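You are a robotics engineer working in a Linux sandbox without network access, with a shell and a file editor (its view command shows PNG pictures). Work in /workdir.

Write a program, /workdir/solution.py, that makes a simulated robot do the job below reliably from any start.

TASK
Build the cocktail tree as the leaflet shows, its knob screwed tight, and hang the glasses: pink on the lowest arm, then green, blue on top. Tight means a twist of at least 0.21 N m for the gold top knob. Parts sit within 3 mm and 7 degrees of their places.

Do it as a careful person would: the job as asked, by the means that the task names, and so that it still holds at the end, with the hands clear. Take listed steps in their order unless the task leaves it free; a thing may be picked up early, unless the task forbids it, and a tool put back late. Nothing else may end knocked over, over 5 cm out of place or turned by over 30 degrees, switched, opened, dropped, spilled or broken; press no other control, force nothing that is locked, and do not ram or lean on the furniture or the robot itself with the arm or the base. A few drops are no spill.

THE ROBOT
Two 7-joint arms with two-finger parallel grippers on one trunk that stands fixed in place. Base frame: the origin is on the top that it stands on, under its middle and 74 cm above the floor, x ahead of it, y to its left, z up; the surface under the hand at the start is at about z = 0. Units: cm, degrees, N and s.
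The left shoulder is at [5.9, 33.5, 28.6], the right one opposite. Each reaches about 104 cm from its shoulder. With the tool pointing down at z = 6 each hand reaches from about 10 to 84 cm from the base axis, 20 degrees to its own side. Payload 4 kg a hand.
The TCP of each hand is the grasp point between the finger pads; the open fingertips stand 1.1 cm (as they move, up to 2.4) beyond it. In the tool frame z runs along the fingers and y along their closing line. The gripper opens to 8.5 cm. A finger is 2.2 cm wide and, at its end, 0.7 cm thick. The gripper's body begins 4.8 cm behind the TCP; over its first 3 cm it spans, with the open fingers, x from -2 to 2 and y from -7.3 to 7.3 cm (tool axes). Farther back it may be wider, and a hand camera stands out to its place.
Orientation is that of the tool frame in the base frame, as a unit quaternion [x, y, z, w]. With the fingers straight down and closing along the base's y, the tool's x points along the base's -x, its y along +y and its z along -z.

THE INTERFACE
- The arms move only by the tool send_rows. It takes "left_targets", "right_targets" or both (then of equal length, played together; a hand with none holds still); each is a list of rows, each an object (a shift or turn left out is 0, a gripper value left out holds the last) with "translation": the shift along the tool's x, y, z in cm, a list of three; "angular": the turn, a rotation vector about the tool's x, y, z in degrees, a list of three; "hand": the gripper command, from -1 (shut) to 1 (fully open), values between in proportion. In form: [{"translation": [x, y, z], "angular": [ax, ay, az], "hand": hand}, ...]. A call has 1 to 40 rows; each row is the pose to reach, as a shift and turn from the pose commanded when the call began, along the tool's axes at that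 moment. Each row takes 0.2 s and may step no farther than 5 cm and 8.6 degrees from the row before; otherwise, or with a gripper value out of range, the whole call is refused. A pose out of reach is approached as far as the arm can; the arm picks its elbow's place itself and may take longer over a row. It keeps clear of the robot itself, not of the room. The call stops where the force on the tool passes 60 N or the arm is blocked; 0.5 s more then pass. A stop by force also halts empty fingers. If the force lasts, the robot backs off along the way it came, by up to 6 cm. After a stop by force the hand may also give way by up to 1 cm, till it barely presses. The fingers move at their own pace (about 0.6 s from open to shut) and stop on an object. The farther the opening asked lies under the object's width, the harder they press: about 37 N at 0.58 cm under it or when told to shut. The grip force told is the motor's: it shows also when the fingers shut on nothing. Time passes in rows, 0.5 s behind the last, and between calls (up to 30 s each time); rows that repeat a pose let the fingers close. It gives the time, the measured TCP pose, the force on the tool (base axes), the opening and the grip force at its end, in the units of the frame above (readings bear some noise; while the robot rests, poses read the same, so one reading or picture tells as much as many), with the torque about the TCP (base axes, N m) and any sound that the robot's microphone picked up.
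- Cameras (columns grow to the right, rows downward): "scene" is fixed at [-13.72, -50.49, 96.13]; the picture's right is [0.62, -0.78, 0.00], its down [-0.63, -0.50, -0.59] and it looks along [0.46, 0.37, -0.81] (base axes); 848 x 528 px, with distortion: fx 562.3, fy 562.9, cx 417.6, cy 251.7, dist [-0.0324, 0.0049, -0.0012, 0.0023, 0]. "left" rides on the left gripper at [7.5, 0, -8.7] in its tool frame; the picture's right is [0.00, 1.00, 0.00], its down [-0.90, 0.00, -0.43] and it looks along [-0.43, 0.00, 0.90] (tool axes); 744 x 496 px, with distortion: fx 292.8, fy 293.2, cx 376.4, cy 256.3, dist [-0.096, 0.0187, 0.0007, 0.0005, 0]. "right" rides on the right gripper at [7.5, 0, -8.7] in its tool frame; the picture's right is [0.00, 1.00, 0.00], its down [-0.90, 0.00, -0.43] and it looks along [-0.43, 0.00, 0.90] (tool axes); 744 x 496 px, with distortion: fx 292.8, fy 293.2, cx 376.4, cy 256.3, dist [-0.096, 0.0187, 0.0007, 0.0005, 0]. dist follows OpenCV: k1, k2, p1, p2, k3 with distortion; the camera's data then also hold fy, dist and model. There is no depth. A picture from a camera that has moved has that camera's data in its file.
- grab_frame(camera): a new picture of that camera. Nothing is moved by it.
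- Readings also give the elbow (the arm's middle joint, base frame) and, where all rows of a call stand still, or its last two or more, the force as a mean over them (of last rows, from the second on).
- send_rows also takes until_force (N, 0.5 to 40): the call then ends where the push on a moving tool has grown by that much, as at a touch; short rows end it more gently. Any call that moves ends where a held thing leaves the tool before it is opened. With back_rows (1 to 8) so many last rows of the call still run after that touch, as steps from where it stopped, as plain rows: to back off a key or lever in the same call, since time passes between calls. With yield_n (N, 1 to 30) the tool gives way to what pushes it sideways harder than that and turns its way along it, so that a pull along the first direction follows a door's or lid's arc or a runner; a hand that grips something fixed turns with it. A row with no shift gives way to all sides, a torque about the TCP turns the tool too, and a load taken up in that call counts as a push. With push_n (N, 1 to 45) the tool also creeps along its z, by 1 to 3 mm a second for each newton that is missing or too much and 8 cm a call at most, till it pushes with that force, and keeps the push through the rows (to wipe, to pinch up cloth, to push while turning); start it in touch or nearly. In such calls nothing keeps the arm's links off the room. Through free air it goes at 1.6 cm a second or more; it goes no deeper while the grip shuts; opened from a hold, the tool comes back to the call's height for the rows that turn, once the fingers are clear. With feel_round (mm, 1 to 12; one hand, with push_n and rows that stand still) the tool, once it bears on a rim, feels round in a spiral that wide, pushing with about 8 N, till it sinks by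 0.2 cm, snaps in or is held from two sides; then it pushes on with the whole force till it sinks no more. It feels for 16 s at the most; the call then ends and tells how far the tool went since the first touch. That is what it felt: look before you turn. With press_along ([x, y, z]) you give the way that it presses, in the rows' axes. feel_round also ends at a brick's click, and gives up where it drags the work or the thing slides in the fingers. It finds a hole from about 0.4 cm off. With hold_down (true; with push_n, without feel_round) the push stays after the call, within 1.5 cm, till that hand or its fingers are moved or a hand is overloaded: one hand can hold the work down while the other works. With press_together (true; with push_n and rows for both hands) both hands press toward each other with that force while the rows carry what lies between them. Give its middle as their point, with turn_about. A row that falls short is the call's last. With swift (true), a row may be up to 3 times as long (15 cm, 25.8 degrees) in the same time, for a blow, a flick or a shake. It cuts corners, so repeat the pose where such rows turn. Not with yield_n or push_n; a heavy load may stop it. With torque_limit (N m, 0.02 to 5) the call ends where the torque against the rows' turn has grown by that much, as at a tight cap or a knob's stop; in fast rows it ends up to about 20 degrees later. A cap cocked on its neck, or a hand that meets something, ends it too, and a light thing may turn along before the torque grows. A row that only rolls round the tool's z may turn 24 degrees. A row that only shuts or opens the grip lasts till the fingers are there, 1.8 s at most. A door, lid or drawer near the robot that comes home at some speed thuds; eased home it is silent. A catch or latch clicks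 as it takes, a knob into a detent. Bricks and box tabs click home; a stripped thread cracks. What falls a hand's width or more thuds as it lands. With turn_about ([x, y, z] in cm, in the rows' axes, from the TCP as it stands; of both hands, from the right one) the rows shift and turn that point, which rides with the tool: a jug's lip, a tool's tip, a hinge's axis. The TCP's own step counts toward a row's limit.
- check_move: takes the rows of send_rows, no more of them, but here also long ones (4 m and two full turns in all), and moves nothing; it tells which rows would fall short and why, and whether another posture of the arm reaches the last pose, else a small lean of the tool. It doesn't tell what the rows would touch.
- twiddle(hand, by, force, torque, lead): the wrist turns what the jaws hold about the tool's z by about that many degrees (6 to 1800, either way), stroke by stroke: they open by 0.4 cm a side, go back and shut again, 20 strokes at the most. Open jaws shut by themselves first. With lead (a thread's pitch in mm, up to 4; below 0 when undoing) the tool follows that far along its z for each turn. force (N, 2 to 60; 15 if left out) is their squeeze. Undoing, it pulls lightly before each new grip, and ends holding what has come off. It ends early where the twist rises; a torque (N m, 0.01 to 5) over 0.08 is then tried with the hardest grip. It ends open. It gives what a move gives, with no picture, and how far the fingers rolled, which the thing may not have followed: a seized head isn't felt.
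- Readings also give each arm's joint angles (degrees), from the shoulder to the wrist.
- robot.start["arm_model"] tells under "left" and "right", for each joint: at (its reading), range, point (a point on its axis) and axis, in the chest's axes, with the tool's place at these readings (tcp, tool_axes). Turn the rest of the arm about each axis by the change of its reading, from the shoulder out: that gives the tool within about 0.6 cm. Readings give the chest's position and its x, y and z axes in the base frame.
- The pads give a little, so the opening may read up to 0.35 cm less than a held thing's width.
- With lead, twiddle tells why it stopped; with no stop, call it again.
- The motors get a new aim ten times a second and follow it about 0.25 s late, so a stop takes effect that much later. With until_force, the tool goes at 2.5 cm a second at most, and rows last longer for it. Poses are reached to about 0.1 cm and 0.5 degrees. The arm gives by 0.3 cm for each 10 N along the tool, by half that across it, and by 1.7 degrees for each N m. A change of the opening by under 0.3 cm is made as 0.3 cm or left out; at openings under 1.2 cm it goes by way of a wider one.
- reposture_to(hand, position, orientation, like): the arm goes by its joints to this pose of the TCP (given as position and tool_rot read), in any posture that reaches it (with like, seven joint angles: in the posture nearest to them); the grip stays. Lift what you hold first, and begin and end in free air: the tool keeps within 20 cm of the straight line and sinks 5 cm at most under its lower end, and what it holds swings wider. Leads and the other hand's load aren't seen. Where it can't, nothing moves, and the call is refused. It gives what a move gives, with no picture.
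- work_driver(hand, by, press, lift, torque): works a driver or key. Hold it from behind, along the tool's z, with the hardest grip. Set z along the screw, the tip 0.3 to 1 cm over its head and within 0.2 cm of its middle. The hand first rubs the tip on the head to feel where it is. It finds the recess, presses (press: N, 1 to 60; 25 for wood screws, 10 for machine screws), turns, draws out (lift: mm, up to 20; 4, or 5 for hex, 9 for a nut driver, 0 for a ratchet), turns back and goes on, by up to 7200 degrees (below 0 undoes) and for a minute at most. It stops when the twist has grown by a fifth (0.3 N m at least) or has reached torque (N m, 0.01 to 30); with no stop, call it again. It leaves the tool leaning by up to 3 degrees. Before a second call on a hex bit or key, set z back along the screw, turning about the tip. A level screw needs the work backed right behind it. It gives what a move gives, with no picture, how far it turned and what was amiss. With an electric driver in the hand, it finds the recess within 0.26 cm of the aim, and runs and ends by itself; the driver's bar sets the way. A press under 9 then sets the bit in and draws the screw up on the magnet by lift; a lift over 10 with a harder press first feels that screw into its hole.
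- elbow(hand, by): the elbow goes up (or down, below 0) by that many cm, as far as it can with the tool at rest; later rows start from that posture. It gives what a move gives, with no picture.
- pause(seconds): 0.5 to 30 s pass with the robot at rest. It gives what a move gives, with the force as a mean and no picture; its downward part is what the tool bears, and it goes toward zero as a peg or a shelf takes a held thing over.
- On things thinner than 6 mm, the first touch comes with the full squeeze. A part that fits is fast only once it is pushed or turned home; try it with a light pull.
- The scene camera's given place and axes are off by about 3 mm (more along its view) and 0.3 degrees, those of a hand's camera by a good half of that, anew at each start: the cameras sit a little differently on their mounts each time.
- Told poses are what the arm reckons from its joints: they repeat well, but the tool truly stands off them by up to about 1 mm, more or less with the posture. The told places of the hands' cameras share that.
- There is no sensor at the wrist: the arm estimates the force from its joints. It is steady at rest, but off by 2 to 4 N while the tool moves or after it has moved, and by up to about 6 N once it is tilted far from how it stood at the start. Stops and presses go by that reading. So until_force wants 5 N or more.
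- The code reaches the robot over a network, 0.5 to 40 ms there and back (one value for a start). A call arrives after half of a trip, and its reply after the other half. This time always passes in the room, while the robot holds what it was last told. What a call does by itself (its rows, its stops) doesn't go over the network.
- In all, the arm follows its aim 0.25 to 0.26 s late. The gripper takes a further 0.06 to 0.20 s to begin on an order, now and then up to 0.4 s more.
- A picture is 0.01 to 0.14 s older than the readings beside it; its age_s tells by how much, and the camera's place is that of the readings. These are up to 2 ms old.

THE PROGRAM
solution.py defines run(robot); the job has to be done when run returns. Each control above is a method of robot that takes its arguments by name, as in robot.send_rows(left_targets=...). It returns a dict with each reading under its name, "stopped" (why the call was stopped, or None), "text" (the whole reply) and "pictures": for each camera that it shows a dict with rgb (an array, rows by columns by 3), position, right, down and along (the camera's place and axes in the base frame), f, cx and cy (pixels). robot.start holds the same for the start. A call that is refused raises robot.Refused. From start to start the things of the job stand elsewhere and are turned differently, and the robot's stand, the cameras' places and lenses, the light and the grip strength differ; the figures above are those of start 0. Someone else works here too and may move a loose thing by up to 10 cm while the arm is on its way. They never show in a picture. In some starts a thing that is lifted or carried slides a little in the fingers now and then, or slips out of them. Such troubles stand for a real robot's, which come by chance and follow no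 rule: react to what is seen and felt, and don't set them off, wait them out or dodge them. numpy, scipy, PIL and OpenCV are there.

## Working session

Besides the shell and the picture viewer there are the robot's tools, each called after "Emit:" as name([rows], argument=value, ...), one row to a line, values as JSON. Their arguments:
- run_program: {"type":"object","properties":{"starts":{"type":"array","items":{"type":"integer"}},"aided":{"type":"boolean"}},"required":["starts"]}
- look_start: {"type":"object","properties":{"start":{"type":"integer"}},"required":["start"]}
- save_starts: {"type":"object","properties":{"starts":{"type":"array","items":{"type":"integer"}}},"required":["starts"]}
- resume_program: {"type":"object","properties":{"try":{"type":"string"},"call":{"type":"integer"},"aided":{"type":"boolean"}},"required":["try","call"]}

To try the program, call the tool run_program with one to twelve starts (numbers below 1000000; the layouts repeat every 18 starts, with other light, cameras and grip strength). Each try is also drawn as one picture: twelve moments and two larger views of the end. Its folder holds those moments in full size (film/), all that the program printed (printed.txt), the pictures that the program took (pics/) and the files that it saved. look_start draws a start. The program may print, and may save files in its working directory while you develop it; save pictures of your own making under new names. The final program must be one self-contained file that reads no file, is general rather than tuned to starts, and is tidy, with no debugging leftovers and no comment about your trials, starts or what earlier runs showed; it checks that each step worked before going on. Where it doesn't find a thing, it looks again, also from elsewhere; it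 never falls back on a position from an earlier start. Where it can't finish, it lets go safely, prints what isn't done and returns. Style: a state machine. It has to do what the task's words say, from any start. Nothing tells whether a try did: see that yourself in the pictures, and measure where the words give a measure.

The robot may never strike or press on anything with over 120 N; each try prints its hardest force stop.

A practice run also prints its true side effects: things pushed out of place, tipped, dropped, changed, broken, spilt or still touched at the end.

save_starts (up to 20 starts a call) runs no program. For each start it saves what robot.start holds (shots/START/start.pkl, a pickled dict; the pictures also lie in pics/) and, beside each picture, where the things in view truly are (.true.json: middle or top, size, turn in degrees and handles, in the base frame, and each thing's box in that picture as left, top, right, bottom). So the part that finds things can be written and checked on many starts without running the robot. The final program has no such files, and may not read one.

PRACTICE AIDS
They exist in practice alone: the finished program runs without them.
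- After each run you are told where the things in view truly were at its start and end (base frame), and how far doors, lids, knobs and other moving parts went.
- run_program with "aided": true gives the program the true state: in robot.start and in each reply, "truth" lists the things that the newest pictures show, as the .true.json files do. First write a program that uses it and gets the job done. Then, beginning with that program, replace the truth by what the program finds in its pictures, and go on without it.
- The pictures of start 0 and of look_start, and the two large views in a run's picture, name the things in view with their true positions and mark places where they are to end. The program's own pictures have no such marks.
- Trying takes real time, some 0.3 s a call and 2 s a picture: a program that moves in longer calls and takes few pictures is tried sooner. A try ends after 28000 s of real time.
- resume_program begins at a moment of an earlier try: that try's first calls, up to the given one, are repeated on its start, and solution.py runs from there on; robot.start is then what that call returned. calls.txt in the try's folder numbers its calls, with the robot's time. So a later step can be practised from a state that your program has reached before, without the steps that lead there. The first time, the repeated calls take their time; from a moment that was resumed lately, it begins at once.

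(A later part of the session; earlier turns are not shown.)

Emit:
run_program(starts=[36,37,38,39,40,41,42,43,44,45,46,47], aided=true)

```text
start 36: the program ran to its end; ended at 785 s after 439 calls; force stops 0; side effects: none; picture: runs/024_start36/film.png
truly, at the start (base frame, cm): tree base middle [42.7, 1.9, 10.3], turned -1.0 degrees; short black spacer middle [35.6, -16.8, 2.3], turned -168.0 degrees; gold tree arm middle [9.5, 20.8, 0.6], turned 14.0 degrees; pink tasting glass middle [59.3, -19.0, 3.3], turned -126.0 degrees; pink tasting glass middle [34.6, -26.3, 3.3], turned 53.0 degrees; gold tree arm middle [30.4, 28.7, 0.6], turned -106.0 degrees; green tasting glass middle [29.0, -49.3, 3.3], turned -100.0 degrees; green tasting glass middle [47.4, -44.5, 3.3], turned -173.0 degrees; short black spacer middle [29.6, -10.6, 2.3], turned -100.0 degrees; gold tree arm middle [41.3, 33.6, 0.6], turned -85.0 degrees; blue tasting glass middle [25.0, -19.1, 3.3], turned -158.0 degrees; blue tasting glass middle [17.8, 3.6, 3.3], turned -120.0 degrees; gold top knob middle [32.0, -36.4, 2.2], turned 70.0 degrees; leaflet middle [57.8, 36.9, 13.3], turned -91.0 degrees
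truly, at the end (base frame, cm): tree base middle [42.7, 1.9, 10.3], turned -1.0 degrees; short black spacer middle [42.7, 1.9, 10.3], turned -147.0 degrees; gold tree arm middle [42.7, 1.9, 13.2], turned 179.0 degrees; pink tasting glass middle [47.0, -5.5, 8.6], turned 23.0 degrees; pink tasting glass middle [38.6, 9.3, 8.6], turned 172.0 degrees; short black spacer middle [42.8, 1.8, 16.0], turned 13.0 degrees; gold tree arm middle [42.7, 1.8, 7.5], turned 119.0 degrees; green tasting glass middle [34.2, 2.0, 14.3], turned 112.0 degrees; green tasting glass middle [51.3, 1.7, 14.3], turned -99.0 degrees; short black spacer middle [42.7, 1.9, 4.6], turned -61.0 degrees; gold tree arm middle [42.7, 1.9, 18.9], turned -121.0 degrees; blue tasting glass middle [38.3, -5.5, 20.0], turned -115.0 degrees; blue tasting glass middle [47.2, 9.2, 20.0], turned 3.0 degrees; gold top knob middle [42.7, 1.9, 21.6], turned 64.0 degrees
A part is no longer where it was.
The tree is built, its knob is tight and the glasses hang.

start 37: the program ran to its end; ended at 793 s after 453 calls; force stops 0; side effects: none; picture: runs/024_start37/film.png
truly, at the start (base frame, cm): tree base middle [26.5, 45.5, 10.3], turned -85.0 degrees; short black spacer middle [27.1, 57.3, 2.3], turned 172.0 degrees; gold tree arm middle [7.0, 59.3, 0.6], turned -132.0 degrees; pink tasting glass middle [18.3, 30.7, 3.3], turned -10.0 degrees; pink tasting glass middle [33.1, 17.4, 3.3], turned -33.0 degrees; short black spacer middle [5.9, 46.0, 2.3], turned 11.0 degrees; gold tree arm middle [24.5, 75.4, 0.6], turned -78.0 degrees; green tasting glass middle [11.5, 21.1, 3.3], turned 141.0 degrees; green tasting glass middle [52.2, 35.4, 3.3], turned 101.0 degrees; short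 black spacer middle [39.8, 43.2, 2.3], turned -93.0 degrees; gold tree arm middle [36.6, 71.7, 0.6], turned -87.0 degrees; blue tasting glass middle [23.7, 16.8, 3.3], turned -164.0 degrees; blue tasting glass middle [56.5, 17.1, 3.3], turned 130.0 degrees; gold top knob middle [36.3, 25.3, 2.2], turned -124.0 degrees; leaflet middle [53.5, 83.8, 13.3], turned -90.0 degrees
truly, at the end (base frame, cm): tree base middle [26.5, 45.5, 10.3], turned -85.0 degrees; short black spacer middle [26.5, 45.5, 4.6], turned 146.0 degrees; gold tree arm middle [26.5, 45.6, 13.2], turned 155.0 degrees; pink tasting glass middle [25.7, 54.0, 8.6], turned 130.0 degrees; pink tasting glass middle [27.1, 37.0, 8.6], turned -102.0 degrees; short black spacer middle [26.4, 45.5, 16.0], turned 31.0 degrees; gold tree arm middle [26.5, 45.6, 7.5], turned -85.0 degrees; green tasting glass middle [34.2, 42.1, 14.3], turned 146.0 degrees; green tasting glass middle [18.8, 49.1, 14.3], turned 106.0 degrees; short black spacer middle [26.4, 45.5, 10.3], turned -73.0 degrees; gold tree arm middle [26.5, 45.6, 18.9], turned -145.0 degrees; blue tasting glass middle [19.4, 40.7, 20.0], turned -114.0 degrees; blue tasting glass middle [33.4, 50.5, 20.0], turned -105.0 degrees; gold top knob middle [26.5, 45.5, 21.6], turned -160.0 degrees
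A part is no longer where it was.
The tree is built, its knob is tight and the glasses hang.

start 38: the program ran to its end; ended at 749 s after 424 calls; force stops 0; side effects: none; picture: runs/024_start38/film.png
truly, at the start (base frame, cm): tree base middle [25.8, 20.9, 10.3], turned 66.0 degrees; short black spacer middle [46.1, 15.2, 2.3], turned 1.0 degrees; gold tree arm middle [7.6, 53.6, 0.6], turned 166.0 degrees; pink tasting glass middle [27.0, 0.8, 3.3], turned 141.0 degrees; pink tasting glass middle [36.3, 3.3, 3.3], turned -4.0 degrees; short black spacer middle [32.4, -14.9, 2.3], turned -157.0 degrees; gold tree arm middle [30.0, 46.7, 0.6], turned -73.0 degrees; green tasting glass middle [13.8, -2.0, 3.3], turned -11.0 degrees; green tasting glass middle [45.1, 8.5, 3.3], turned 151.0 degrees; short black spacer middle [19.8, -12.7, 2.3], turned 174.0 degrees; gold tree arm middle [42.6, 49.7, 0.6], turned -94.0 degrees; blue tasting glass middle [49.5, -22.4, 3.3], turned 160.0 degrees; blue tasting glass middle [51.4, 22.9, 3.3], turned 69.0 degrees; gold top knob middle [42.6, -5.1, 2.2], turned -115.0 degrees; leaflet middle [58.4, 54.2, 13.3], turned -91.0 degrees
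truly, at the end (base frame, cm): tree base middle [25.8, 20.9, 10.3], turned 66.0 degrees; short black spacer middle [25.7, 21.0, 16.0], turned 7.0 degrees; gold tree arm middle [25.7, 20.9, 18.9], turned -53.0 degrees; pink tasting glass middle [34.3, 21.8, 8.6], turned 170.0 degrees; pink tasting glass middle [17.2, 20.0, 8.6], turned -152.0 degrees; short black spacer middle [25.7, 20.9, 4.6], turned -132.0 degrees; gold tree arm middle [25.7, 20.9, 7.5], turned -174.0 degrees; green tasting glass middle [22.3, 13.0, 14.3], turned -141.0 degrees; green tasting glass middle [29.1, 28.8, 14.3], turned -113.0 degrees; short black spacer middle [25.7, 20.9, 10.3], turned -151.0 degrees; gold tree arm middle [25.8, 20.9, 13.2], turned 67.0 degrees; blue tasting glass middle [30.8, 14.0, 20.0], turned -116.0 degrees; blue tasting glass middle [20.7, 27.7, 20.0], turned 105.0 degrees; gold top knob middle [25.8, 20.9, 21.6], turned -128.0 degrees
The tree is built, its knob is tight and the glasses hang.

start 39: the program ran to its end; ended at 737 s after 413 calls; force stops 0; side effects: none; picture: runs/024_start39/film.png
truly, at the start (base frame, cm): tree base middle [24.7, -7.7, 10.3], turned 94.0 degrees; gold tree arm middle [19.9, 13.6, 0.6], turned -108.0 degrees; pink tasting glass middle [39.1, -21.6, 3.3], turned -117.0 degrees; pink tasting glass middle [52.2, -20.3, 3.3], turned 179.0 degrees; short black spacer middle [53.7, -28.6, 2.3], turned -67.0 degrees; gold tree arm middle [32.9, 16.2, 0.6], turned -86.0 degrees; green tasting glass middle [10.8, -43.0, 3.3], turned -137.0 degrees; green tasting glass middle [33.5, -45.2, 3.3], turned -32.0 degrees; short black spacer middle [44.5, -6.2, 2.3], turned -105.0 degrees; gold tree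 arm middle [41.8, 17.8, 0.6], turned -91.0 degrees; blue tasting glass middle [29.4, -35.0, 3.3], turned -140.0 degrees; blue tasting glass middle [27.5, -22.8, 3.3], turned -29.0 degrees; gold top knob middle [41.5, -36.5, 2.2], turned 80.0 degrees; leaflet middle [57.7, 18.8, 13.3], turned -86.0 degrees
truly, at the end (base frame, cm): tree base middle [24.7, -7.7, 10.3], turned 94.0 degrees; short black spacer middle [24.6, -7.7, 4.6], turned -96.0 degrees; gold tree arm middle [24.7, -7.7, 7.5], turned 153.0 degrees; pink tasting glass middle [32.4, -11.4, 8.6], turned -70.0 degrees; pink tasting glass middle [16.9, -3.9, 8.6], turned 33.0 degrees; short black spacer middle [24.8, -7.7, 16.0], turned -19.0 degrees; gold tree arm middle [24.7, -7.7, 13.2], turned -146.0 degrees; green tasting glass middle [17.5, -12.4, 14.3], turned 92.0 degrees; green tasting glass middle [31.7, -2.9, 14.3], turned -12.0 degrees; short black spacer middle [24.7, -7.7, 10.3], turned -117.0 degrees; gold tree arm middle [24.7, -7.8, 18.9], turned 93.0 degrees; blue tasting glass middle [25.3, -16.2, 20.0], turned -136.0 degrees; blue tasting glass middle [24.2, 0.9, 20.0], turned -56.0 degrees; gold top knob middle [24.7, -7.7, 21.6], turned 136.0 degrees
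The tree is built, its knob is tight and the glasses hang.

start 40: the program ran to its end; ended at 737 s after 417 calls; force stops 0; side effects: none; picture: runs/024_start40/film.png
truly, at the start (base frame, cm): tree base middle [36.6, 22.9, 10.3], turned 101.0 degrees; short black spacer middle [38.2, 6.6, 2.3], turned 79.0 degrees; gold tree arm middle [17.1, 52.3, 0.6], turned 108.0 degrees; pink tasting glass middle [19.5, 32.7, 3.3], turned 18.0 degrees; pink tasting glass middle [32.0, -6.6, 3.3], turned 53.0 degrees; short black spacer middle [42.7, -7.9, 2.3], turned -113.0 degrees; gold tree arm middle [30.4, 47.9, 0.6], turned -82.0 degrees; green tasting glass middle [12.8, 13.4, 3.3], turned 149.0 degrees; green tasting glass middle [18.6, -3.2, 3.3], turned 35.0 degrees; short black spacer middle [43.6, 5.0, 2.3], turned -129.0 degrees; gold tree arm middle [41.8, 46.5, 0.6], turned 90.0 degrees; blue tasting glass middle [43.7, -27.3, 3.3], turned 93.0 degrees; blue tasting glass middle [18.8, -15.0, 3.3], turned 175.0 degrees; gold top knob middle [27.2, -16.4, 2.2], turned -94.0 degrees; leaflet middle [58.9, 57.6, 13.3], turned -89.0 degrees
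truly, at the end (base frame, cm): tree base middle [36.6, 22.9, 10.3], turned 101.0 degrees; short black spacer middle [36.6, 22.8, 4.6], turned 134.0 degrees; gold tree arm middle [36.6, 22.8, 18.9], turned -20.0 degrees; pink tasting glass middle [30.0, 17.2, 8.6], turned -166.0 degrees; pink tasting glass middle [43.2, 28.3, 8.6], turned 59.0 degrees; short black spacer middle [36.6, 22.9, 16.0], turned -102.0 degrees; gold tree arm middle [36.6, 22.9, 13.2], turned 100.0 degrees; green tasting glass middle [38.0, 14.4, 14.3], turned 84.0 degrees; green tasting glass middle [35.1, 31.1, 14.3], turned 165.0 degrees; short black spacer middle [36.6, 22.8, 10.3], turned -137.0 degrees; gold tree arm middle [36.6, 22.8, 7.5], turned 40.0 degrees; blue tasting glass middle [44.7, 19.9, 20.0], turned 103.0 degrees; blue tasting glass middle [28.6, 25.7, 20.0], turned -39.0 degrees; gold top knob middle [36.6, 22.9, 21.6], turned -120.0 degrees
The tree is built, its knob is tight and the glasses hang.

start 41: the program ran to its end; ended at 859 s after 463 calls; force stops 0; side effects: none; picture: runs/024_start41/film.png
truly, at the start (base frame, cm): tree base middle [29.6, 31.8, 10.3], turned -14.0 degrees; short black spacer middle [25.4, 9.4, 2.3], turned 11.0 degrees; gold tree arm middle [7.7, 50.1, 0.6], turned -64.0 degrees; pink tasting glass middle [44.7, 31.2, 3.3], turned 20.0 degrees; pink tasting glass middle [56.4, 17.0, 3.3], turned -84.0 degrees; short black spacer middle [39.4, -11.9, 2.3], turned -77.0 degrees; gold tree arm middle [29.2, 63.3, 0.6], turned 101.0 degrees; green tasting glass middle [17.7, 14.2, 3.3], turned 72.0 degrees; green tasting glass middle [46.9, -3.3, 3.3], turned -176.0 degrees; short black spacer middle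 [5.6, 13.4, 2.3], turned -32.0 degrees; gold tree arm middle [40.1, 60.6, 0.6], turned -80.0 degrees; blue tasting glass middle [8.0, 6.8, 3.3], turned 174.0 degrees; blue tasting glass middle [33.5, 13.4, 3.3], turned 124.0 degrees; gold top knob middle [35.6, -1.4, 2.2], turned -20.0 degrees; leaflet middle [57.7, 62.3, 13.3], turned -86.0 degrees
truly, at the end (base frame, cm): tree base middle [29.6, 31.8, 10.3], turned -14.0 degrees; short black spacer middle [29.7, 31.8, 10.3], turned 27.0 degrees; gold tree arm middle [29.7, 31.8, 18.9], turned 165.0 degrees; pink tasting glass middle [35.7, 37.9, 8.6], turned 125.0 degrees; pink tasting glass middle [23.6, 25.7, 8.6], turned -26.0 degrees; short black spacer middle [29.7, 31.8, 4.6], turned -47.0 degrees; gold tree arm middle [29.7, 31.8, 13.2], turned -74.0 degrees; green tasting glass middle [27.3, 39.9, 14.3], turned -168.0 degrees; green tasting glass middle [31.9, 23.7, 14.3], turned 35.0 degrees; short black spacer middle [29.7, 31.8, 16.0], turned 119.0 degrees; gold tree arm middle [29.7, 31.8, 7.5], turned -135.0 degrees; blue tasting glass middle [37.9, 29.6, 20.0], turned 83.0 degrees; blue tasting glass middle [21.5, 34.0, 20.0], turned -176.0 degrees; gold top knob middle [29.6, 31.8, 21.6], turned -27.0 degrees
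The tree is built, its knob is tight and the glasses hang.

start 42: the program ran to its end; ended at 792 s after 435 calls; force stops 0; side effects: none; picture: runs/024_start42/film.png
truly, at the start (base frame, cm): tree base middle [19.4, -2.6, 10.3], turned -171.0 degrees; short black spacer middle [49.3, -13.0, 2.3], turned 48.0 degrees; gold tree arm middle [18.1, 20.3, 0.6], turned -74.0 degrees; pink tasting glass middle [26.0, -18.4, 3.3], turned 15.0 degrees; pink tasting glass middle [22.4, -36.1, 3.3], turned 77.0 degrees; short black spacer middle [54.5, -50.9, 2.3], turned 145.0 degrees; gold tree arm middle [31.8, 20.6, 0.6], turned -87.0 degrees; green tasting glass middle [5.1, -19.9, 3.3], turned -170.0 degrees; green tasting glass middle [43.9, -42.9, 3.3], turned 7.0 degrees; short black spacer middle [16.0, -28.0, 2.3], turned -158.0 degrees; gold tree arm middle [41.5, 26.6, 0.6], turned 101.0 degrees; blue tasting glass middle [34.3, -41.8, 3.3], turned -21.0 degrees; blue tasting glass middle [47.4, -21.8, 3.3], turned 106.0 degrees; gold top knob middle [40.6, -29.4, 2.2], turned -79.0 degrees; leaflet middle [59.5, 23.9, 13.3], turned -90.0 degrees
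truly, at the end (base frame, cm): tree base middle [19.4, -2.6, 10.3], turned -171.0 degrees; short black spacer middle [19.4, -2.6, 4.6], turned -57.0 degrees; gold tree arm middle [19.4, -2.6, 7.5], turned 69.0 degrees; pink tasting glass middle [22.4, 5.4, 8.6], turned 113.0 degrees; pink tasting glass middle [16.2, -10.6, 8.6], turned -63.0 degrees; short black spacer middle [19.4, -2.6, 10.3], turned 48.0 degrees; gold tree arm middle [19.4, -2.6, 18.9], turned -171.0 degrees; green tasting glass middle [24.8, -9.1, 14.3], turned -10.0 degrees; green tasting glass middle [13.9, 4.0, 14.3], turned 178.0 degrees; short black spacer middle [19.4, -2.6, 16.0], turned -164.0 degrees; gold tree arm middle [19.4, -2.6, 13.2], turned 130.0 degrees; blue tasting glass middle [27.8, -1.2, 20.0], turned -28.0 degrees; blue tasting glass middle [10.9, -3.9, 20.0], turned 131.0 degrees; gold top knob middle [19.4, -2.6, 21.6], turned 15.0 degrees
The tree is built, its knob is tight and the glasses hang.

start 43: the program ran to its end; ended at 803 s after 449 calls; force stops 0; side effects: none; picture: runs/024_start43/film.png
truly, at the start (base frame, cm): tree base middle [20.0, 23.7, 10.3], turned -6.0 degrees; short black spacer middle [15.7, -5.9, 2.3], turned -70.0 degrees; gold tree arm middle [17.6, 50.8, 0.6], turned -118.0 degrees; pink tasting glass middle [36.5, -0.6, 3.3], turned -88.0 degrees; pink tasting glass middle [55.7, 19.9, 3.3], turned 155.0 degrees; short black spacer middle [50.2, 8.0, 2.3], turned 132.0 degrees; gold tree arm middle [30.4, 50.3, 0.6], turned -87.0 degrees; green tasting glass middle [41.4, 12.2, 3.3], turned 92.0 degrees; green tasting glass middle [10.9, -20.1, 3.3], turned -108.0 degrees; short black spacer middle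 [63.5, -4.0, 2.3], turned -156.0 degrees; gold tree arm middle [43.1, 47.0, 0.6], turned -88.0 degrees; blue tasting glass middle [13.8, 5.7, 3.3], turned -99.0 degrees; blue tasting glass middle [39.3, -12.1, 3.3], turned 94.0 degrees; gold top knob middle [26.8, -6.1, 2.2], turned -26.0 degrees; leaflet middle [58.0, 52.7, 13.3], turned -90.0 degrees
truly, at the end (base frame, cm): tree base middle [20.0, 23.7, 10.3], turned -6.0 degrees; short black spacer middle [20.1, 23.6, 4.6], turned -122.0 degrees; gold tree arm middle [20.0, 23.7, 13.2], turned 114.0 degrees; pink tasting glass middle [24.9, 30.7, 8.6], turned 147.0 degrees; pink tasting glass middle [14.9, 16.8, 8.6], turned 119.0 degrees; short black spacer middle [20.0, 23.7, 16.0], turned 140.0 degrees; gold tree arm middle [20.0, 23.7, 7.5], turned -126.0 degrees; green tasting glass middle [16.6, 31.6, 14.3], turned -154.0 degrees; green tasting glass middle [23.5, 15.8, 14.3], turned 141.0 degrees; short black spacer middle [20.0, 23.7, 10.3], turned -57.0 degrees; gold tree arm middle [20.0, 23.7, 18.9], turned -6.0 degrees; blue tasting glass middle [11.4, 24.6, 20.0], turned -105.0 degrees; blue tasting glass middle [28.3, 22.9, 20.0], turned 88.0 degrees; gold top knob middle [20.0, 23.7, 21.6], turned 49.0 degrees
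The tree is built, its knob is tight and the glasses hang.

start 44: the program ran to its end; ended at 784 s after 430 calls; force stops 0; side effects: none; picture: runs/024_start44/film.png
truly, at the start (base frame, cm): tree base middle [48.3, -16.7, 10.3], turned -85.0 degrees; short black spacer middle [32.4, -3.8, 2.3], turned 101.0 degrees; gold tree arm middle [12.7, 13.9, 0.6], turned 76.0 degrees; pink tasting glass middle [25.2, -5.0, 3.3], turned 4.0 degrees; pink tasting glass middle [10.0, -6.2, 3.3], turned -89.0 degrees; short black spacer middle [45.6, -39.5, 2.3], turned 39.0 degrees; gold tree arm middle [23.6, 14.0, 0.6], turned 83.0 degrees; green tasting glass middle [29.4, -32.3, 3.3], turned 41.0 degrees; green tasting glass middle [18.4, -45.6, 3.3], turned 75.0 degrees; short black spacer middle [30.0, -17.8, 2.3], turned 126.0 degrees; gold tree arm middle [34.8, 17.4, 0.6], turned -93.0 degrees; blue tasting glass middle [14.7, -26.1, 3.3], turned 74.0 degrees; blue tasting glass middle [60.1, -38.5, 3.3], turned 86.0 degrees; gold top knob middle [39.2, -32.2, 2.2], turned 141.0 degrees; leaflet middle [58.7, 22.0, 13.3], turned -93.0 degrees
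truly, at the end (base frame, cm): tree base middle [48.3, -16.7, 10.3], turned -85.0 degrees; short black spacer middle [48.2, -16.7, 10.3], turned 150.0 degrees; gold tree arm middle [48.3, -16.7, 18.9], turned 34.0 degrees; pink tasting glass middle [47.6, -8.1, 8.6], turned 173.0 degrees; pink tasting glass middle [48.9, -25.2, 8.6], turned -175.0 degrees; short black spacer middle [48.3, -16.6, 16.0], turned 73.0 degrees; gold tree arm middle [48.3, -16.7, 7.5], turned 94.0 degrees; green tasting glass middle [40.5, -13.0, 14.3], turned -150.0 degrees; green tasting glass middle [56.0, -20.4, 14.3], turned 34.0 degrees; short black spacer middle [48.2, -16.7, 4.6], turned -171.0 degrees; gold tree arm middle [48.3, -16.7, 13.2], turned 154.0 degrees; blue tasting glass middle [55.3, -11.8, 20.0], turned 153.0 degrees; blue tasting glass middle [41.3, -21.4, 20.0], turned 106.0 degrees; gold top knob middle [48.3, -16.7, 21.6], turned 179.0 degrees
The tree is built, its knob is tight and the glasses hang.

start 45: the program ran to its end; ended at 792 s after 459 calls; force stops 0; side effects: none; picture: runs/024_start45/film.png
truly, at the start (base frame, cm): tree base middle [31.4, -6.1, 10.3], turned 91.0 degrees; short black spacer middle [34.2, -33.8, 2.3], turned 158.0 degrees; gold tree arm middle [11.1, 6.5, 0.6], turned -88.0 degrees; pink tasting glass middle [50.8, -19.2, 3.3], turned 79.0 degrees; pink tasting glass middle [56.9, -35.9, 3.3], turned 100.0 degrees; short black spacer middle [19.6, -41.0, 2.3], turned -80.0 degrees; gold tree arm middle [32.8, 16.8, 0.6], turned -85.0 degrees; green tasting glass middle [24.5, -31.5, 3.3], turned -18.0 degrees; short black spacer middle [45.6, -51.1, 2.3], turned 4.0 degrees; gold tree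 arm middle [42.2, 22.0, 0.6], turned -84.0 degrees; blue tasting glass middle [28.8, -57.3, 3.3], turned -30.0 degrees; blue tasting glass middle [34.1, -25.5, 3.3], turned -39.0 degrees; gold top knob middle [26.1, -42.6, 2.2], turned -36.0 degrees; leaflet middle [58.1, 25.3, 13.3], turned -89.0 degrees
truly, at the end (base frame, cm): tree base middle [31.4, -6.1, 10.3], turned 91.0 degrees; short black spacer middle [31.3, -6.1, 10.3], turned 158.0 degrees; gold tree arm middle [31.4, -6.1, 18.9], turned -90.0 degrees; pink tasting glass middle [38.9, -10.2, 8.6], turned 154.0 degrees; pink tasting glass middle [23.9, -1.8, 8.6], turned 11.0 degrees; short black spacer middle [31.4, -6.1, 16.0], turned -34.0 degrees; gold tree arm middle [31.4, -6.1, 7.5], turned -29.0 degrees; green tasting glass middle [24.0, -10.5, 14.3], turned 148.0 degrees; green tasting glass middle [38.7, -1.7, 14.3], turned -91.0 degrees; short black spacer middle [31.5, -6.1, 4.6], turned 50.0 degrees; gold tree arm middle [31.4, -6.1, 13.2], turned 31.0 degrees; blue tasting glass middle [31.5, -14.5, 20.0], turned -45.0 degrees; blue tasting glass middle [31.3, 2.5, 20.0], turned -69.0 degrees; gold top knob middle [31.4, -6.1, 21.6], turned 61.0 degrees
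A part is no longer where it was.
The spacer is no longer under the hand.
The tree is built, its knob is tight and the glasses hang.

start 46: the program ran to its end; ended at 816 s after 458 calls; force stops 0; side effects: none; picture: runs/024_start46/film.png
truly, at the start (base frame, cm): tree base middle [17.5, -16.8, 10.3], turned -12.0 degrees; short black spacer middle [41.8, -39.4, 2.3], turned -69.0 degrees; gold tree arm middle [18.2, 6.9, 0.6], turned -123.0 degrees; pink tasting glass middle [19.8, -31.6, 3.3], turned -153.0 degrees; pink tasting glass middle [33.2, -38.7, 3.3], turned -112.0 degrees; short black spacer middle [12.9, -42.8, 2.3], turned -44.0 degrees; gold tree arm middle [32.6, 7.3, 0.6], turned -81.0 degrees; green tasting glass middle [39.4, -69.0, 3.3], turned 136.0 degrees; green tasting glass middle [20.2, -65.0, 3.3], turned -156.0 degrees; short black spacer middle [35.6, -26.5, 2.3], turned -128.0 degrees; gold tree arm middle [43.0, 6.2, 0.6], turned 84.0 degrees; blue tasting glass middle [51.1, -53.6, 3.3], turned -109.0 degrees; blue tasting glass middle [41.5, -12.3, 3.3], turned -160.0 degrees; gold top knob middle [43.7, -33.0, 2.2], turned -22.0 degrees; leaflet middle [58.4, 12.5, 13.3], turned -91.0 degrees
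truly, at the end (base frame, cm): tree base middle [17.5, -16.8, 10.3], turned -12.0 degrees; short black spacer middle [17.5, -16.8, 16.0], turned -155.0 degrees; gold tree arm middle [17.5, -16.8, 7.5], turned 168.0 degrees; pink tasting glass middle [25.9, -18.6, 8.6], turned -165.0 degrees; pink tasting glass middle [9.1, -15.1, 8.6], turned -4.0 degrees; short black spacer middle [17.5, -16.8, 10.3], turned -11.0 degrees; gold tree arm middle [17.6, -16.8, 13.2], turned -132.0 degrees; green tasting glass middle [11.9, -23.3, 14.3], turned 154.0 degrees; green tasting glass middle [23.2, -10.6, 14.3], turned -78.0 degrees; short black spacer middle [17.5, -16.8, 4.6], turned 115.0 degrees; gold tree arm middle [17.6, -16.8, 18.9], turned 108.0 degrees; blue tasting glass middle [20.1, -24.8, 20.0], turned -31.0 degrees; blue tasting glass middle [15.0, -8.7, 20.0], turned 173.0 degrees; gold top knob middle [17.5, -16.8, 21.6], turned -18.0 degrees
The tree is built, its knob is tight and the glasses hang.

start 47: the program ran to its end; ended at 762 s after 423 calls; force stops 0; side effects: none; picture: runs/024_start47/film.png
truly, at the start (base frame, cm): tree base middle [35.4, -24.3, 10.3], turned 50.0 degrees; short black spacer middle [38.9, -40.3, 2.3], turned -107.0 degrees; pink tasting glass middle [57.3, -20.8, 3.3], turned -125.0 degrees; short black spacer middle [49.9, -55.9, 2.3], turned 174.0 degrees; gold tree arm middle [30.8, 7.8, 0.6], turned -86.0 degrees; green tasting glass middle [15.2, -29.0, 3.3], turned 8.0 degrees; green tasting glass middle [34.5, -50.9, 3.3], turned 30.0 degrees; short black spacer middle [20.2, -41.9, 2.3], turned -137.0 degrees; gold tree arm middle [41.0, 7.9, 0.6], turned -84.0 degrees; blue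 tasting glass middle [49.0, -46.8, 3.3], turned -129.0 degrees; blue tasting glass middle [56.0, -32.3, 3.3], turned -111.0 degrees; gold top knob middle [13.8, -59.9, 2.2], turned -81.0 degrees; leaflet middle [58.9, 13.0, 13.3], turned -90.0 degrees
truly, at the end (base frame, cm): tree base middle [35.4, -24.3, 10.3], turned 50.0 degrees; short black spacer middle [35.4, -24.4, 4.6], turned -117.0 degrees; gold tree arm middle [35.4, -24.3, 18.9], turned 49.0 degrees; pink tasting glass middle [38.4, -32.4, 8.6], turned -90.0 degrees; pink tasting glass middle [32.6, -16.2, 8.6], turned 104.0 degrees; short black spacer middle [35.5, -24.3, 16.0], turned -122.0 degrees; gold tree arm middle [35.4, -24.3, 7.5], turned -70.0 degrees; green tasting glass middle [43.8, -26.0, 14.3], turned -106.0 degrees; green tasting glass middle [27.1, -22.6, 14.3], turned -147.0 degrees; short black spacer middle [35.5, -24.3, 10.3], turned 167.0 degrees; gold tree arm middle [35.4, -24.3, 13.2], turned -11.0 degrees; blue tasting glass middle [41.0, -18.0, 20.0], turned -109.0 degrees; blue tasting glass middle [29.9, -30.7, 20.0], turned -152.0 degrees; gold top knob middle [35.4, -24.3, 21.6], turned -41.0 degrees
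The tree is built, its knob is tight and the glasses hang.
```

```bash
cd /workdir && cat dev/build.sh && ls src dev runs | head -100 && wc -l src/*.py
```

```text
#!/bin/bash
cd /workdir; cat src/[1-6]*.py "$@" > solution.py; python3 -m pyflakes solution.py 2>/dev/null | head; python3 -c "import ast;ast.parse(open('solution.py').read())"; wc -l solution.py
dev:
base0.py
build.sh
data.py
dbg1.py
diag.py
e1.py
e2.py
e3.py
e4.py
e5.py
ed.py
exp1.py
hook.py
ins.py
k0.py
lg.sh
lib.py
lib_old.py
mont.py
plantest.py
rect.py
run2.py
run3.py
show.py
solution_ctx4.py
src_ctx4
src_ctx5
stressA.py
stressB.py
t1.py
t10.py
t11.py
t12.py
t13.py
t14.py
t2.py
t3.py
t4.py
t5.py
t6.py
t7.py
t8.py
t9.py
truth.py
u1.py
u10.py
u11.py
u2.py
u3.py
u4.py
u5.py
u6.py
u7.py
u8.py
u9.py
v1.py
v10.py
v11.py
v12.py
v13.py
v14.py
v2.py
v3.py
v4.py
v5.py
v6.py
v7.py
v8.py
v9.py
wdata.py
x1.py
x2.py

runs:
002_start0
003_start0
004_start0
005_start0
006_start0
007_start0
008_start0
009_start0
010_start0
011_start18
011_start19
011_start20
011_start21
011_start22
011_start23
012_start24
012_start25
012_start26
012_start27
012_start28
012_start29
012_start30
012_start31
012_start32
012_start33
   284 src/10_model.py
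   116 src/15_looks.py
   268 src/20_plan.py
   127 src/30_motion.py
   230 src/35_bench.py
   171 src/40_view.py
    37 src/45_eyes.py
   309 src/50_find.py
   394 src/60_job.py
  1936 total
```

```bash
cd /workdir && cat src/60_job.py
```

```text
# ---------------------------------------------------------------- the job

class Job:
    """The state machine. Each state is a method that returns the next state, or None at the end."""
    PATIENCE, SETBACK_COST = 160, 8     # in states without progress
    MOST_LOOKS = 12
    SURVEY_STATIONS = ((46, 0), (25, 0), (34, 16))      # x, and how far outward from where the hand starts

    def __init__(self, robot):
        self.body = Body(robot)
        self.eyes, self.bench = Eyes(self.body), Bench(self.body)
        self.scout = Scout(self.bench)
        self.random = np.random.default_rng(0)
        self.hand = HANDS[0]    # the hand at work
        self.waypoints = []     # its tool poses from free air down to the work
        self.step = None        # the place on the tree that is being filled
        self.pick = None
        self.hold = None        # the held part's pose in the tool frame
        self.views = []         # pictures taken since anything last moved
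        self.looks = self.rolled = 0
        self.measured = self.tight = False

    def run(self):
        state, most_fitted, spent = self.survey, 0, 0
        while state:
            try:
                state = state()
            except Trouble as trouble:
                print(f"Setback: {trouble}.")
                state = self.recover if self.bench.room else self.give_up
                spent += self.SETBACK_COST
            spent += 1
            if len(self.bench.fitted) > most_fitted:
                most_fitted, spent = len(self.bench.fitted), 0
            if state and spent > self.PATIENCE:
                state = self.give_up

    # -------- getting about

    def travel(self, hand, joints):
        """Takes an arm through free air to a posture; False if there is no way."""
        bench = self.bench
        load = bench.held if hand == self.hand else None
        planner = bench.planner(hand, bench.obstacles(hand, other_parked=False), load, self.hold)
        path = planner.transit(self.body.joints(hand), joints, self.random)
        for waypoint in path or []:
            self.body.reposture(hand, waypoint)
        return path is not None

    def park(self, hand):
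        goal = self.bench.parked_joints(hand)
        tools = self.body.kinematics[hand].forward([goal, self.body.joints(hand)])[0]
        if apart(*tools)[0] > 3 and not self.travel(hand, goal):
            raise Trouble(f"the {hand} arm has no way to get clear")

    def go(self, ways, opening=None):
        """Brings a hand to the start of the best approach that it can get to and follow."""
        self.back_out()
        for _ in range(min(8, len(ways))):
            way, *ways = ways
            self.park(other(way.hand))
            self.hand, goal = way.hand, way.waypoints[-1]
            if opening and abs(self.body.opening(way.hand) - opening) > 0.3:
                self.body.fingers(way.hand, opening)
            if not self.travel(way.hand, way.joints):
                continue
            if self.body.reaches(way.hand, way.waypoints[1:]):
                self.waypoints = way.waypoints
                return way
            self.bench.shunned[way.hand].append(goal)
            ways = sorted(ways, key=lambda rest: rest.hand == way.hand and alike(rest.waypoints[-1], goal))
        raise Trouble("no arm has a way to get there")

    def back_out(self):
        """Takes the hand, turned as it is, back up the way that it came."""
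        if self.waypoints:
            start = self.body.commanded[self.hand]
            path = np.array([pose[:3, 3] for pose in self.waypoints[::-1]])
            here = [*(np.interp(start[2, 3], path[:, 2], path[:, k]) for k in (0, 1)), start[2, 3]]
            for point in path[path[:, 2] > start[2, 3] + 0.3]:
                self.body.move(self.hand, shifted(start, point - here))
            self.waypoints = []

    def retreat(self):
        """Backs out of work that went wrong, and prefers another way from now on."""
        self.bench.shunned[self.hand] += self.waypoints[-1:]
        try:
            self.back_out()
        finally:
            self.waypoints = []

    def aim(self, goal):
        """Moves the waypoints along with their goal."""
        self.waypoints = [shifted(goal, pose[:3, 3] - self.waypoints[-1][:3, 3]) for pose in self.waypoints]

    def confirm(self, parts, view):
        """Checks that parts are in their places; one that seems not to be is looked at from elsewhere, too."""
        for part in [part for part in parts if self.scout.amiss(part, [view])]:
            views = []
            for tilts in ((0, -15, 15), (-35, 35)):
                with suppress(Trouble):
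                    self.go(self.bench.ways_to_look(part.middle(), 30, tilts, (1,)), FULL_OPENING)
                    views.append(self.eyes.look(self.hand))
            if self.scout.amiss(part, views or [view]):
                self.bench.fitted.remove(part)
                raise Trouble(f"the {name_of(part.kind)} does not sit in its place")

    # -------- holding a part

    def gripping(self):
        return abs(self.body.opening(self.hand) - SHAPES[self.bench.held].width) < 0.6

    def check_grip(self):
        if not self.gripping():
            raise Trouble(f"the {name_of(self.bench.held)} is not between the fingers")

    def check_hold(self, view):
        """Follows a tree arm that shifts in the fingers; tells by how many cm and degrees it has.

        A round part hangs plumb from the grip: it can only slide down, which is felt when it is lowered.
        """
        self.check_grip()
        if self.bench.held != "arm":
            return 0, 0
        before, seen = self.hold, self.scout.held_arm(self.body.tool(self.hand), self.hold, view)
        if seen is None:
            raise Trouble("the arm does not sit in the fingers as it should")
        self.hold = seen
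        return apart(before, seen)

    def held(self):
        return Thing(self.bench.held, self.body.tool(self.hand) @ self.hold)

    def let_go(self):
        self.body.fingers(self.hand, SHAPES[self.bench.held].opening)
        self.bench.held = None

    def put_down(self):
        """Puts the held part on a free spot of the table."""
        bench, body = self.bench, self.body
        self.back_out()
        self.go(bench.ways_to_set_down(self.hand, bench.held, self.hold))
        body.move(self.hand, self.waypoints[2])
        body.slide(self.hand, self.waypoints[-1][2, 3] - 0.1)
        self.check_grip()
        bench.loose.append(Thing(bench.held, self.waypoints[-1] @ self.hold, set_aside=True))
        self.let_go()
        self.back_out()

    # -------- states that look

    def survey(self):
        """Looks over the table from above, and finds the room and the things."""
        body, starts = self.body, {hand: self.body.tool(hand) for hand in HANDS}
        for hand in HANDS:
            self.eyes.calibrate(hand, body.robot.start["pictures"][hand])
        for station, (x, outward) in enumerate(self.SURVEY_STATIONS):
            for hand, side in zip(HANDS, (1, -1)):
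                body.line(hand, make_pose((x, starts[hand][1, 3] + side * outward, 46), starts[hand][:3, :3]))
            self.views += [self.eyes.look(camera) for camera in (HANDS if station else ("scene", *HANDS))]
            self.bench.room = find_room(self.views) if station else None
            if self.bench.room:
                self.scout.search(self.views, fallen=False)
                self.eyes.scene_shift = self.scout.misalignment(self.views[0])
                self.views[0].centre = self.views[0].centre + self.eyes.scene_shift
                self.scout.find_clutter(self.views)
                return self.search
        raise Trouble("the leaflets and the walls are not to be seen")

    def search(self):
        """Looks from one place after another until every thing is found."""
        bench, scout = self.bench, self.scout
        scout.search(self.views, fallen=bool(bench.steps))
        missing = [kind for kind in ("base", *KIT) if bench.missing(kind)]
        if missing and self.looks < self.MOST_LOOKS:
            self.looks += 1
            ways = bench.ways_to_look(scout.next_lookout(), 36, (0, -20, 20), (1,))
            if ways:
                self.go(ways, FULL_OPENING)
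                self.views = self.views[-8:] + [self.eyes.look(self.hand)]
            return self.search
        self.looks, scout.looked_at = 0, []
        if "base" in missing:
            raise Trouble("the tree's base is not to be found")
        return self.choose if self.measured else self.measure_tree

    def search_anew(self, *views):
        """Something has moved: earlier pictures no longer count."""
        self.views = [*views, self.eyes.look("scene")]
        self.retreat()
        return self.search

    def measure_tree(self):
        """Looks straight down on the post, for its place and the turn of its six sides."""
        bench, body = self.bench, self.body
        top = bench.base.pose[:3, 3] + POST_SHOULDER * UP
        self.go(bench.ways_to_look(top, 8 if len(bench.fitted) < 6 else 13, (0,), (3, 6, 12)), FULL_OPENING)
        wide = self.eyes.look(self.hand)
        if not self.scout.base_is_there(wide):
            return self.search_anew(wide)
        body.move(self.hand, self.waypoints[-1])
        self.measured = self.scout.measure_tree(wide, self.eyes.look(self.hand))
        if not self.measured:
            raise Trouble("the tree does not look as it should")
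        if not bench.fitted:
            bench.choose_layout()
        return self.choose

    def choose(self):
        """Takes up the leaflet's next step."""
        bench = self.bench
        self.back_out()
        if not self.tight and any(part.kind == "knob" for part in bench.fitted):
            return self.screw
        self.step = next((step for step in bench.steps if step not in bench.fitted), None)
        if self.step is None:
            return self.inspect
        if not self.scout.check(self.eyes.look("scene")):
            return self.search_anew()
        return self.approach

    # -------- states that handle a part

    def approach(self):
        """Brings the open fingers over a part, looking on the way down whether it is still there."""
        picks = self.bench.picks(self.step)
        if not picks:
            raise Trouble(f"no {name_of(self.step.kind)} is in sight and within reach")
        picks = [pick for pick in picks if pick.thing.kind == picks[0].thing.kind]
        way = self.go([pick.approach for pick in picks], SHAPES[picks[0].thing.kind].opening)
        self.pick = next(pick for pick in picks if pick.approach is way)
        thing, views = self.pick.thing, []
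        if thing.kind == "spacer" and way.waypoints[-1][:3, 2] @ thing.pose[:3, 2] > 0:
            thing.pose = thing.reversed()       # it is alike at both ends
        self.hold = np.linalg.inv(way.waypoints[-1]) @ thing.pose
        for stop in (0, 2):
            for pose in self.waypoints[1:stop + 1]:
                self.body.move(self.hand, pose)
            views.append(self.eyes.look(self.hand))
            if not (self.scout.relocate(thing, views, 1.2) and self.scout.check(views[-1])):
                print("A part is no longer where it was.")
                return self.search_anew(views[-1])
            self.aim(thing.pose @ np.linalg.inv(self.hold))
        return self.grip

    def grip(self):
        bench, body, thing = self.bench, self.body, self.pick.thing
        body.move(self.hand, self.waypoints[-1], until_force=body.TOUCH)
        body.settle(self.hand, self.waypoints[-1])
        view = self.eyes.look(self.hand)
        if not self.scout.relocate(thing, [view], 0.6):
            print(f"The {name_of(thing.kind)} is no longer under the hand.")
            return self.search_anew(view)
        body.fingers(self.hand, 0)
        bench.loose.remove(thing)
        bench.held = thing.kind
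        self.check_grip()
        return self.carry if self.pick.to_tree else self.set_down

    def carry(self):
        self.back_out()
        self.check_grip()
        ways = self.bench.ways_to_place(self.hand, self.hold, self.step)
        if not ways:
            return self.set_down
        self.go(ways)
        return self.align

    def align(self):
        """Brings the part to just over the post or the ring, by what the camera shows of both."""
        body, step = self.body, self.step
        spin = np.linalg.inv(step.pose) @ self.waypoints[-1] @ self.hold
        for stop in (0, 2):
            if stop:
                body.move(self.hand, self.waypoints[stop])
            view = self.eyes.look(self.hand)
            shift, turn = self.check_hold(view)
            if not self.scout.follow(step.anchor, view, self.held()):
                raise Trouble("the tree is not where it was")
            if shift > 1.5 or turn > 10:
                return self.carry
            self.aim(step.pose @ spin @ np.linalg.inv(self.hold))
        body.settle(self.hand, self.waypoints[2])
        return self.insert

    def insert(self):
        """Lowers the part to its seat; where it bears on a rim, it feels round for the way in."""
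        body, hand, kind = self.body, self.hand, self.step.kind
        hover, seat = body.commanded[hand], self.waypoints[-1][2, 3]
        highest = seat + SHAPES[kind].play
        if kind == "knob":
            # Until it is turned it enters by a few mm only, so the stud's top is felt first, beside the bore.
            body.move(hand, hover @ make_pose((0, 0.8, 0)))
            highest = min(highest, body.slide(hand, seat) - 0.25)
            body.move(hand, hover)
        for attempt in range(3):
            if attempt:
                body.feel(hand)
            height = body.slide(hand, seat - 0.1)
            self.check_grip()
            if height < highest:
                return self.release
        if body.slide(hand, hover[2, 3]) < hover[2, 3] - 0.6:
            print(f"The {name_of(kind)} sticks fast.")
            return self.release
        raise Trouble(f"the {name_of(kind)} does not go down to its seat")

    def release(self):
        bench, step = self.bench, self.step
        self.let_go()
        bench.fitted.append(step)
        self.back_out()
        if step.kind != "knob":
            self.confirm([step], self.eyes.look(self.hand))
        return self.choose

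    def screw(self):
        """Turns the knob, which stands on the stud, until it has run down the thread and is tight."""
        bench, body, shape = self.bench, self.body, SHAPES["knob"]
        knob = next(part for part in bench.fitted if part.kind == "knob")
        hold = np.linalg.inv(grip_on(shape, 0, shape.grips[0]))
        ways = [way for hand in HANDS for way in bench.ways_to_place(hand, hold, knob)]
        self.go(sorted(ways, key=lambda way: way.cost), shape.opening)
        full_roll = 3600 * THREAD_LENGTH / THREAD_PITCH
        goal = shifted(self.waypoints[-1], UP * THREAD_LENGTH * max(1 - self.rolled / full_roll, 0))
        body.move(self.hand, goal, until_force=body.TOUCH)
        body.settle(self.hand, goal)
        resisted_before = False
        for _ in range(8):
            rolled, resisted = body.twiddle(self.hand, 900)
            if body.opening(self.hand) < shape.width - 1:
                bench.fitted.remove(knob)
                self.rolled = 0
                raise Trouble("the knob is not on the stud")
            self.rolled += rolled
            if resisted and self.rolled < 0.6 * full_roll:
                print("The knob binds early; it is turned back a little.")
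                self.rolled -= body.twiddle(self.hand, -min(max(self.rolled, 6), 240))[0]
            elif resisted and resisted_before and rolled < 60:
                self.tight = True
                return self.choose
            resisted_before = resisted
        raise Trouble("the knob does not come tight")

    def set_down(self):
        """Puts the held part down, to take it anew or to have it out of the way."""
        self.put_down()
        if self.measured:
            return self.choose
        self.bench.loose.pop()      # after a setback it may not stand as planned
        return self.search_anew(self.eyes.look(self.hand))

    # -------- states that end the job, or mend it

    def recover(self):
        """Gets the hand back into free air, and then finds out how things stand."""
        self.measured = False
        if self.bench.held and not self.gripping():
            self.scout.last_held = self.held().middle()
            self.let_go()
        self.retreat()
        return self.set_down if self.bench.held else self.search_anew(self.eyes.look(self.hand))

    def inspect(self):
        """A last look at the whole tree; what is not in its place is done again."""
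        bench = self.bench
        self.go(bench.ways_to_look(bench.base.pose[:3, 3] + 14 * UP, 34, (0, -20, 20), (1,)), FULL_OPENING)
        self.confirm([part for part in bench.fitted if part.kind in COLOURS], self.eyes.look(self.hand))
        for hand in HANDS:
            self.park(hand)
        print("The tree is built, its knob is tight and the glasses hang.")

    def give_up(self):
        """Puts down what is held, takes the hands clear and tells what is left to do."""
        bench = self.bench
        with suppress(Trouble):
            if bench.held:
                self.put_down()
        with suppress(Trouble):
            if bench.held:
                self.body.slide(self.hand, self.body.tool(self.hand)[2, 3] - self.held().pose[2, 3])
                self.let_go()
                self.body.move(self.hand, shifted(self.body.commanded[self.hand], 10 * UP))
            self.back_out()
        for hand in HANDS if bench.room else ():
            with suppress(Trouble):
                self.park(hand)
        counts = {kind: count - sum(part.kind == kind for part in bench.fitted) for kind, count in KIT.items()}
        left = [f"{count} x {name_of(kind)} to fit" for kind, count in counts.items() if count]
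        print("Not done:", ", ".join(left + ["the knob to tighten"] * (not self.tight)) or "the last check")


def run(robot):
    Job(robot).run()
```

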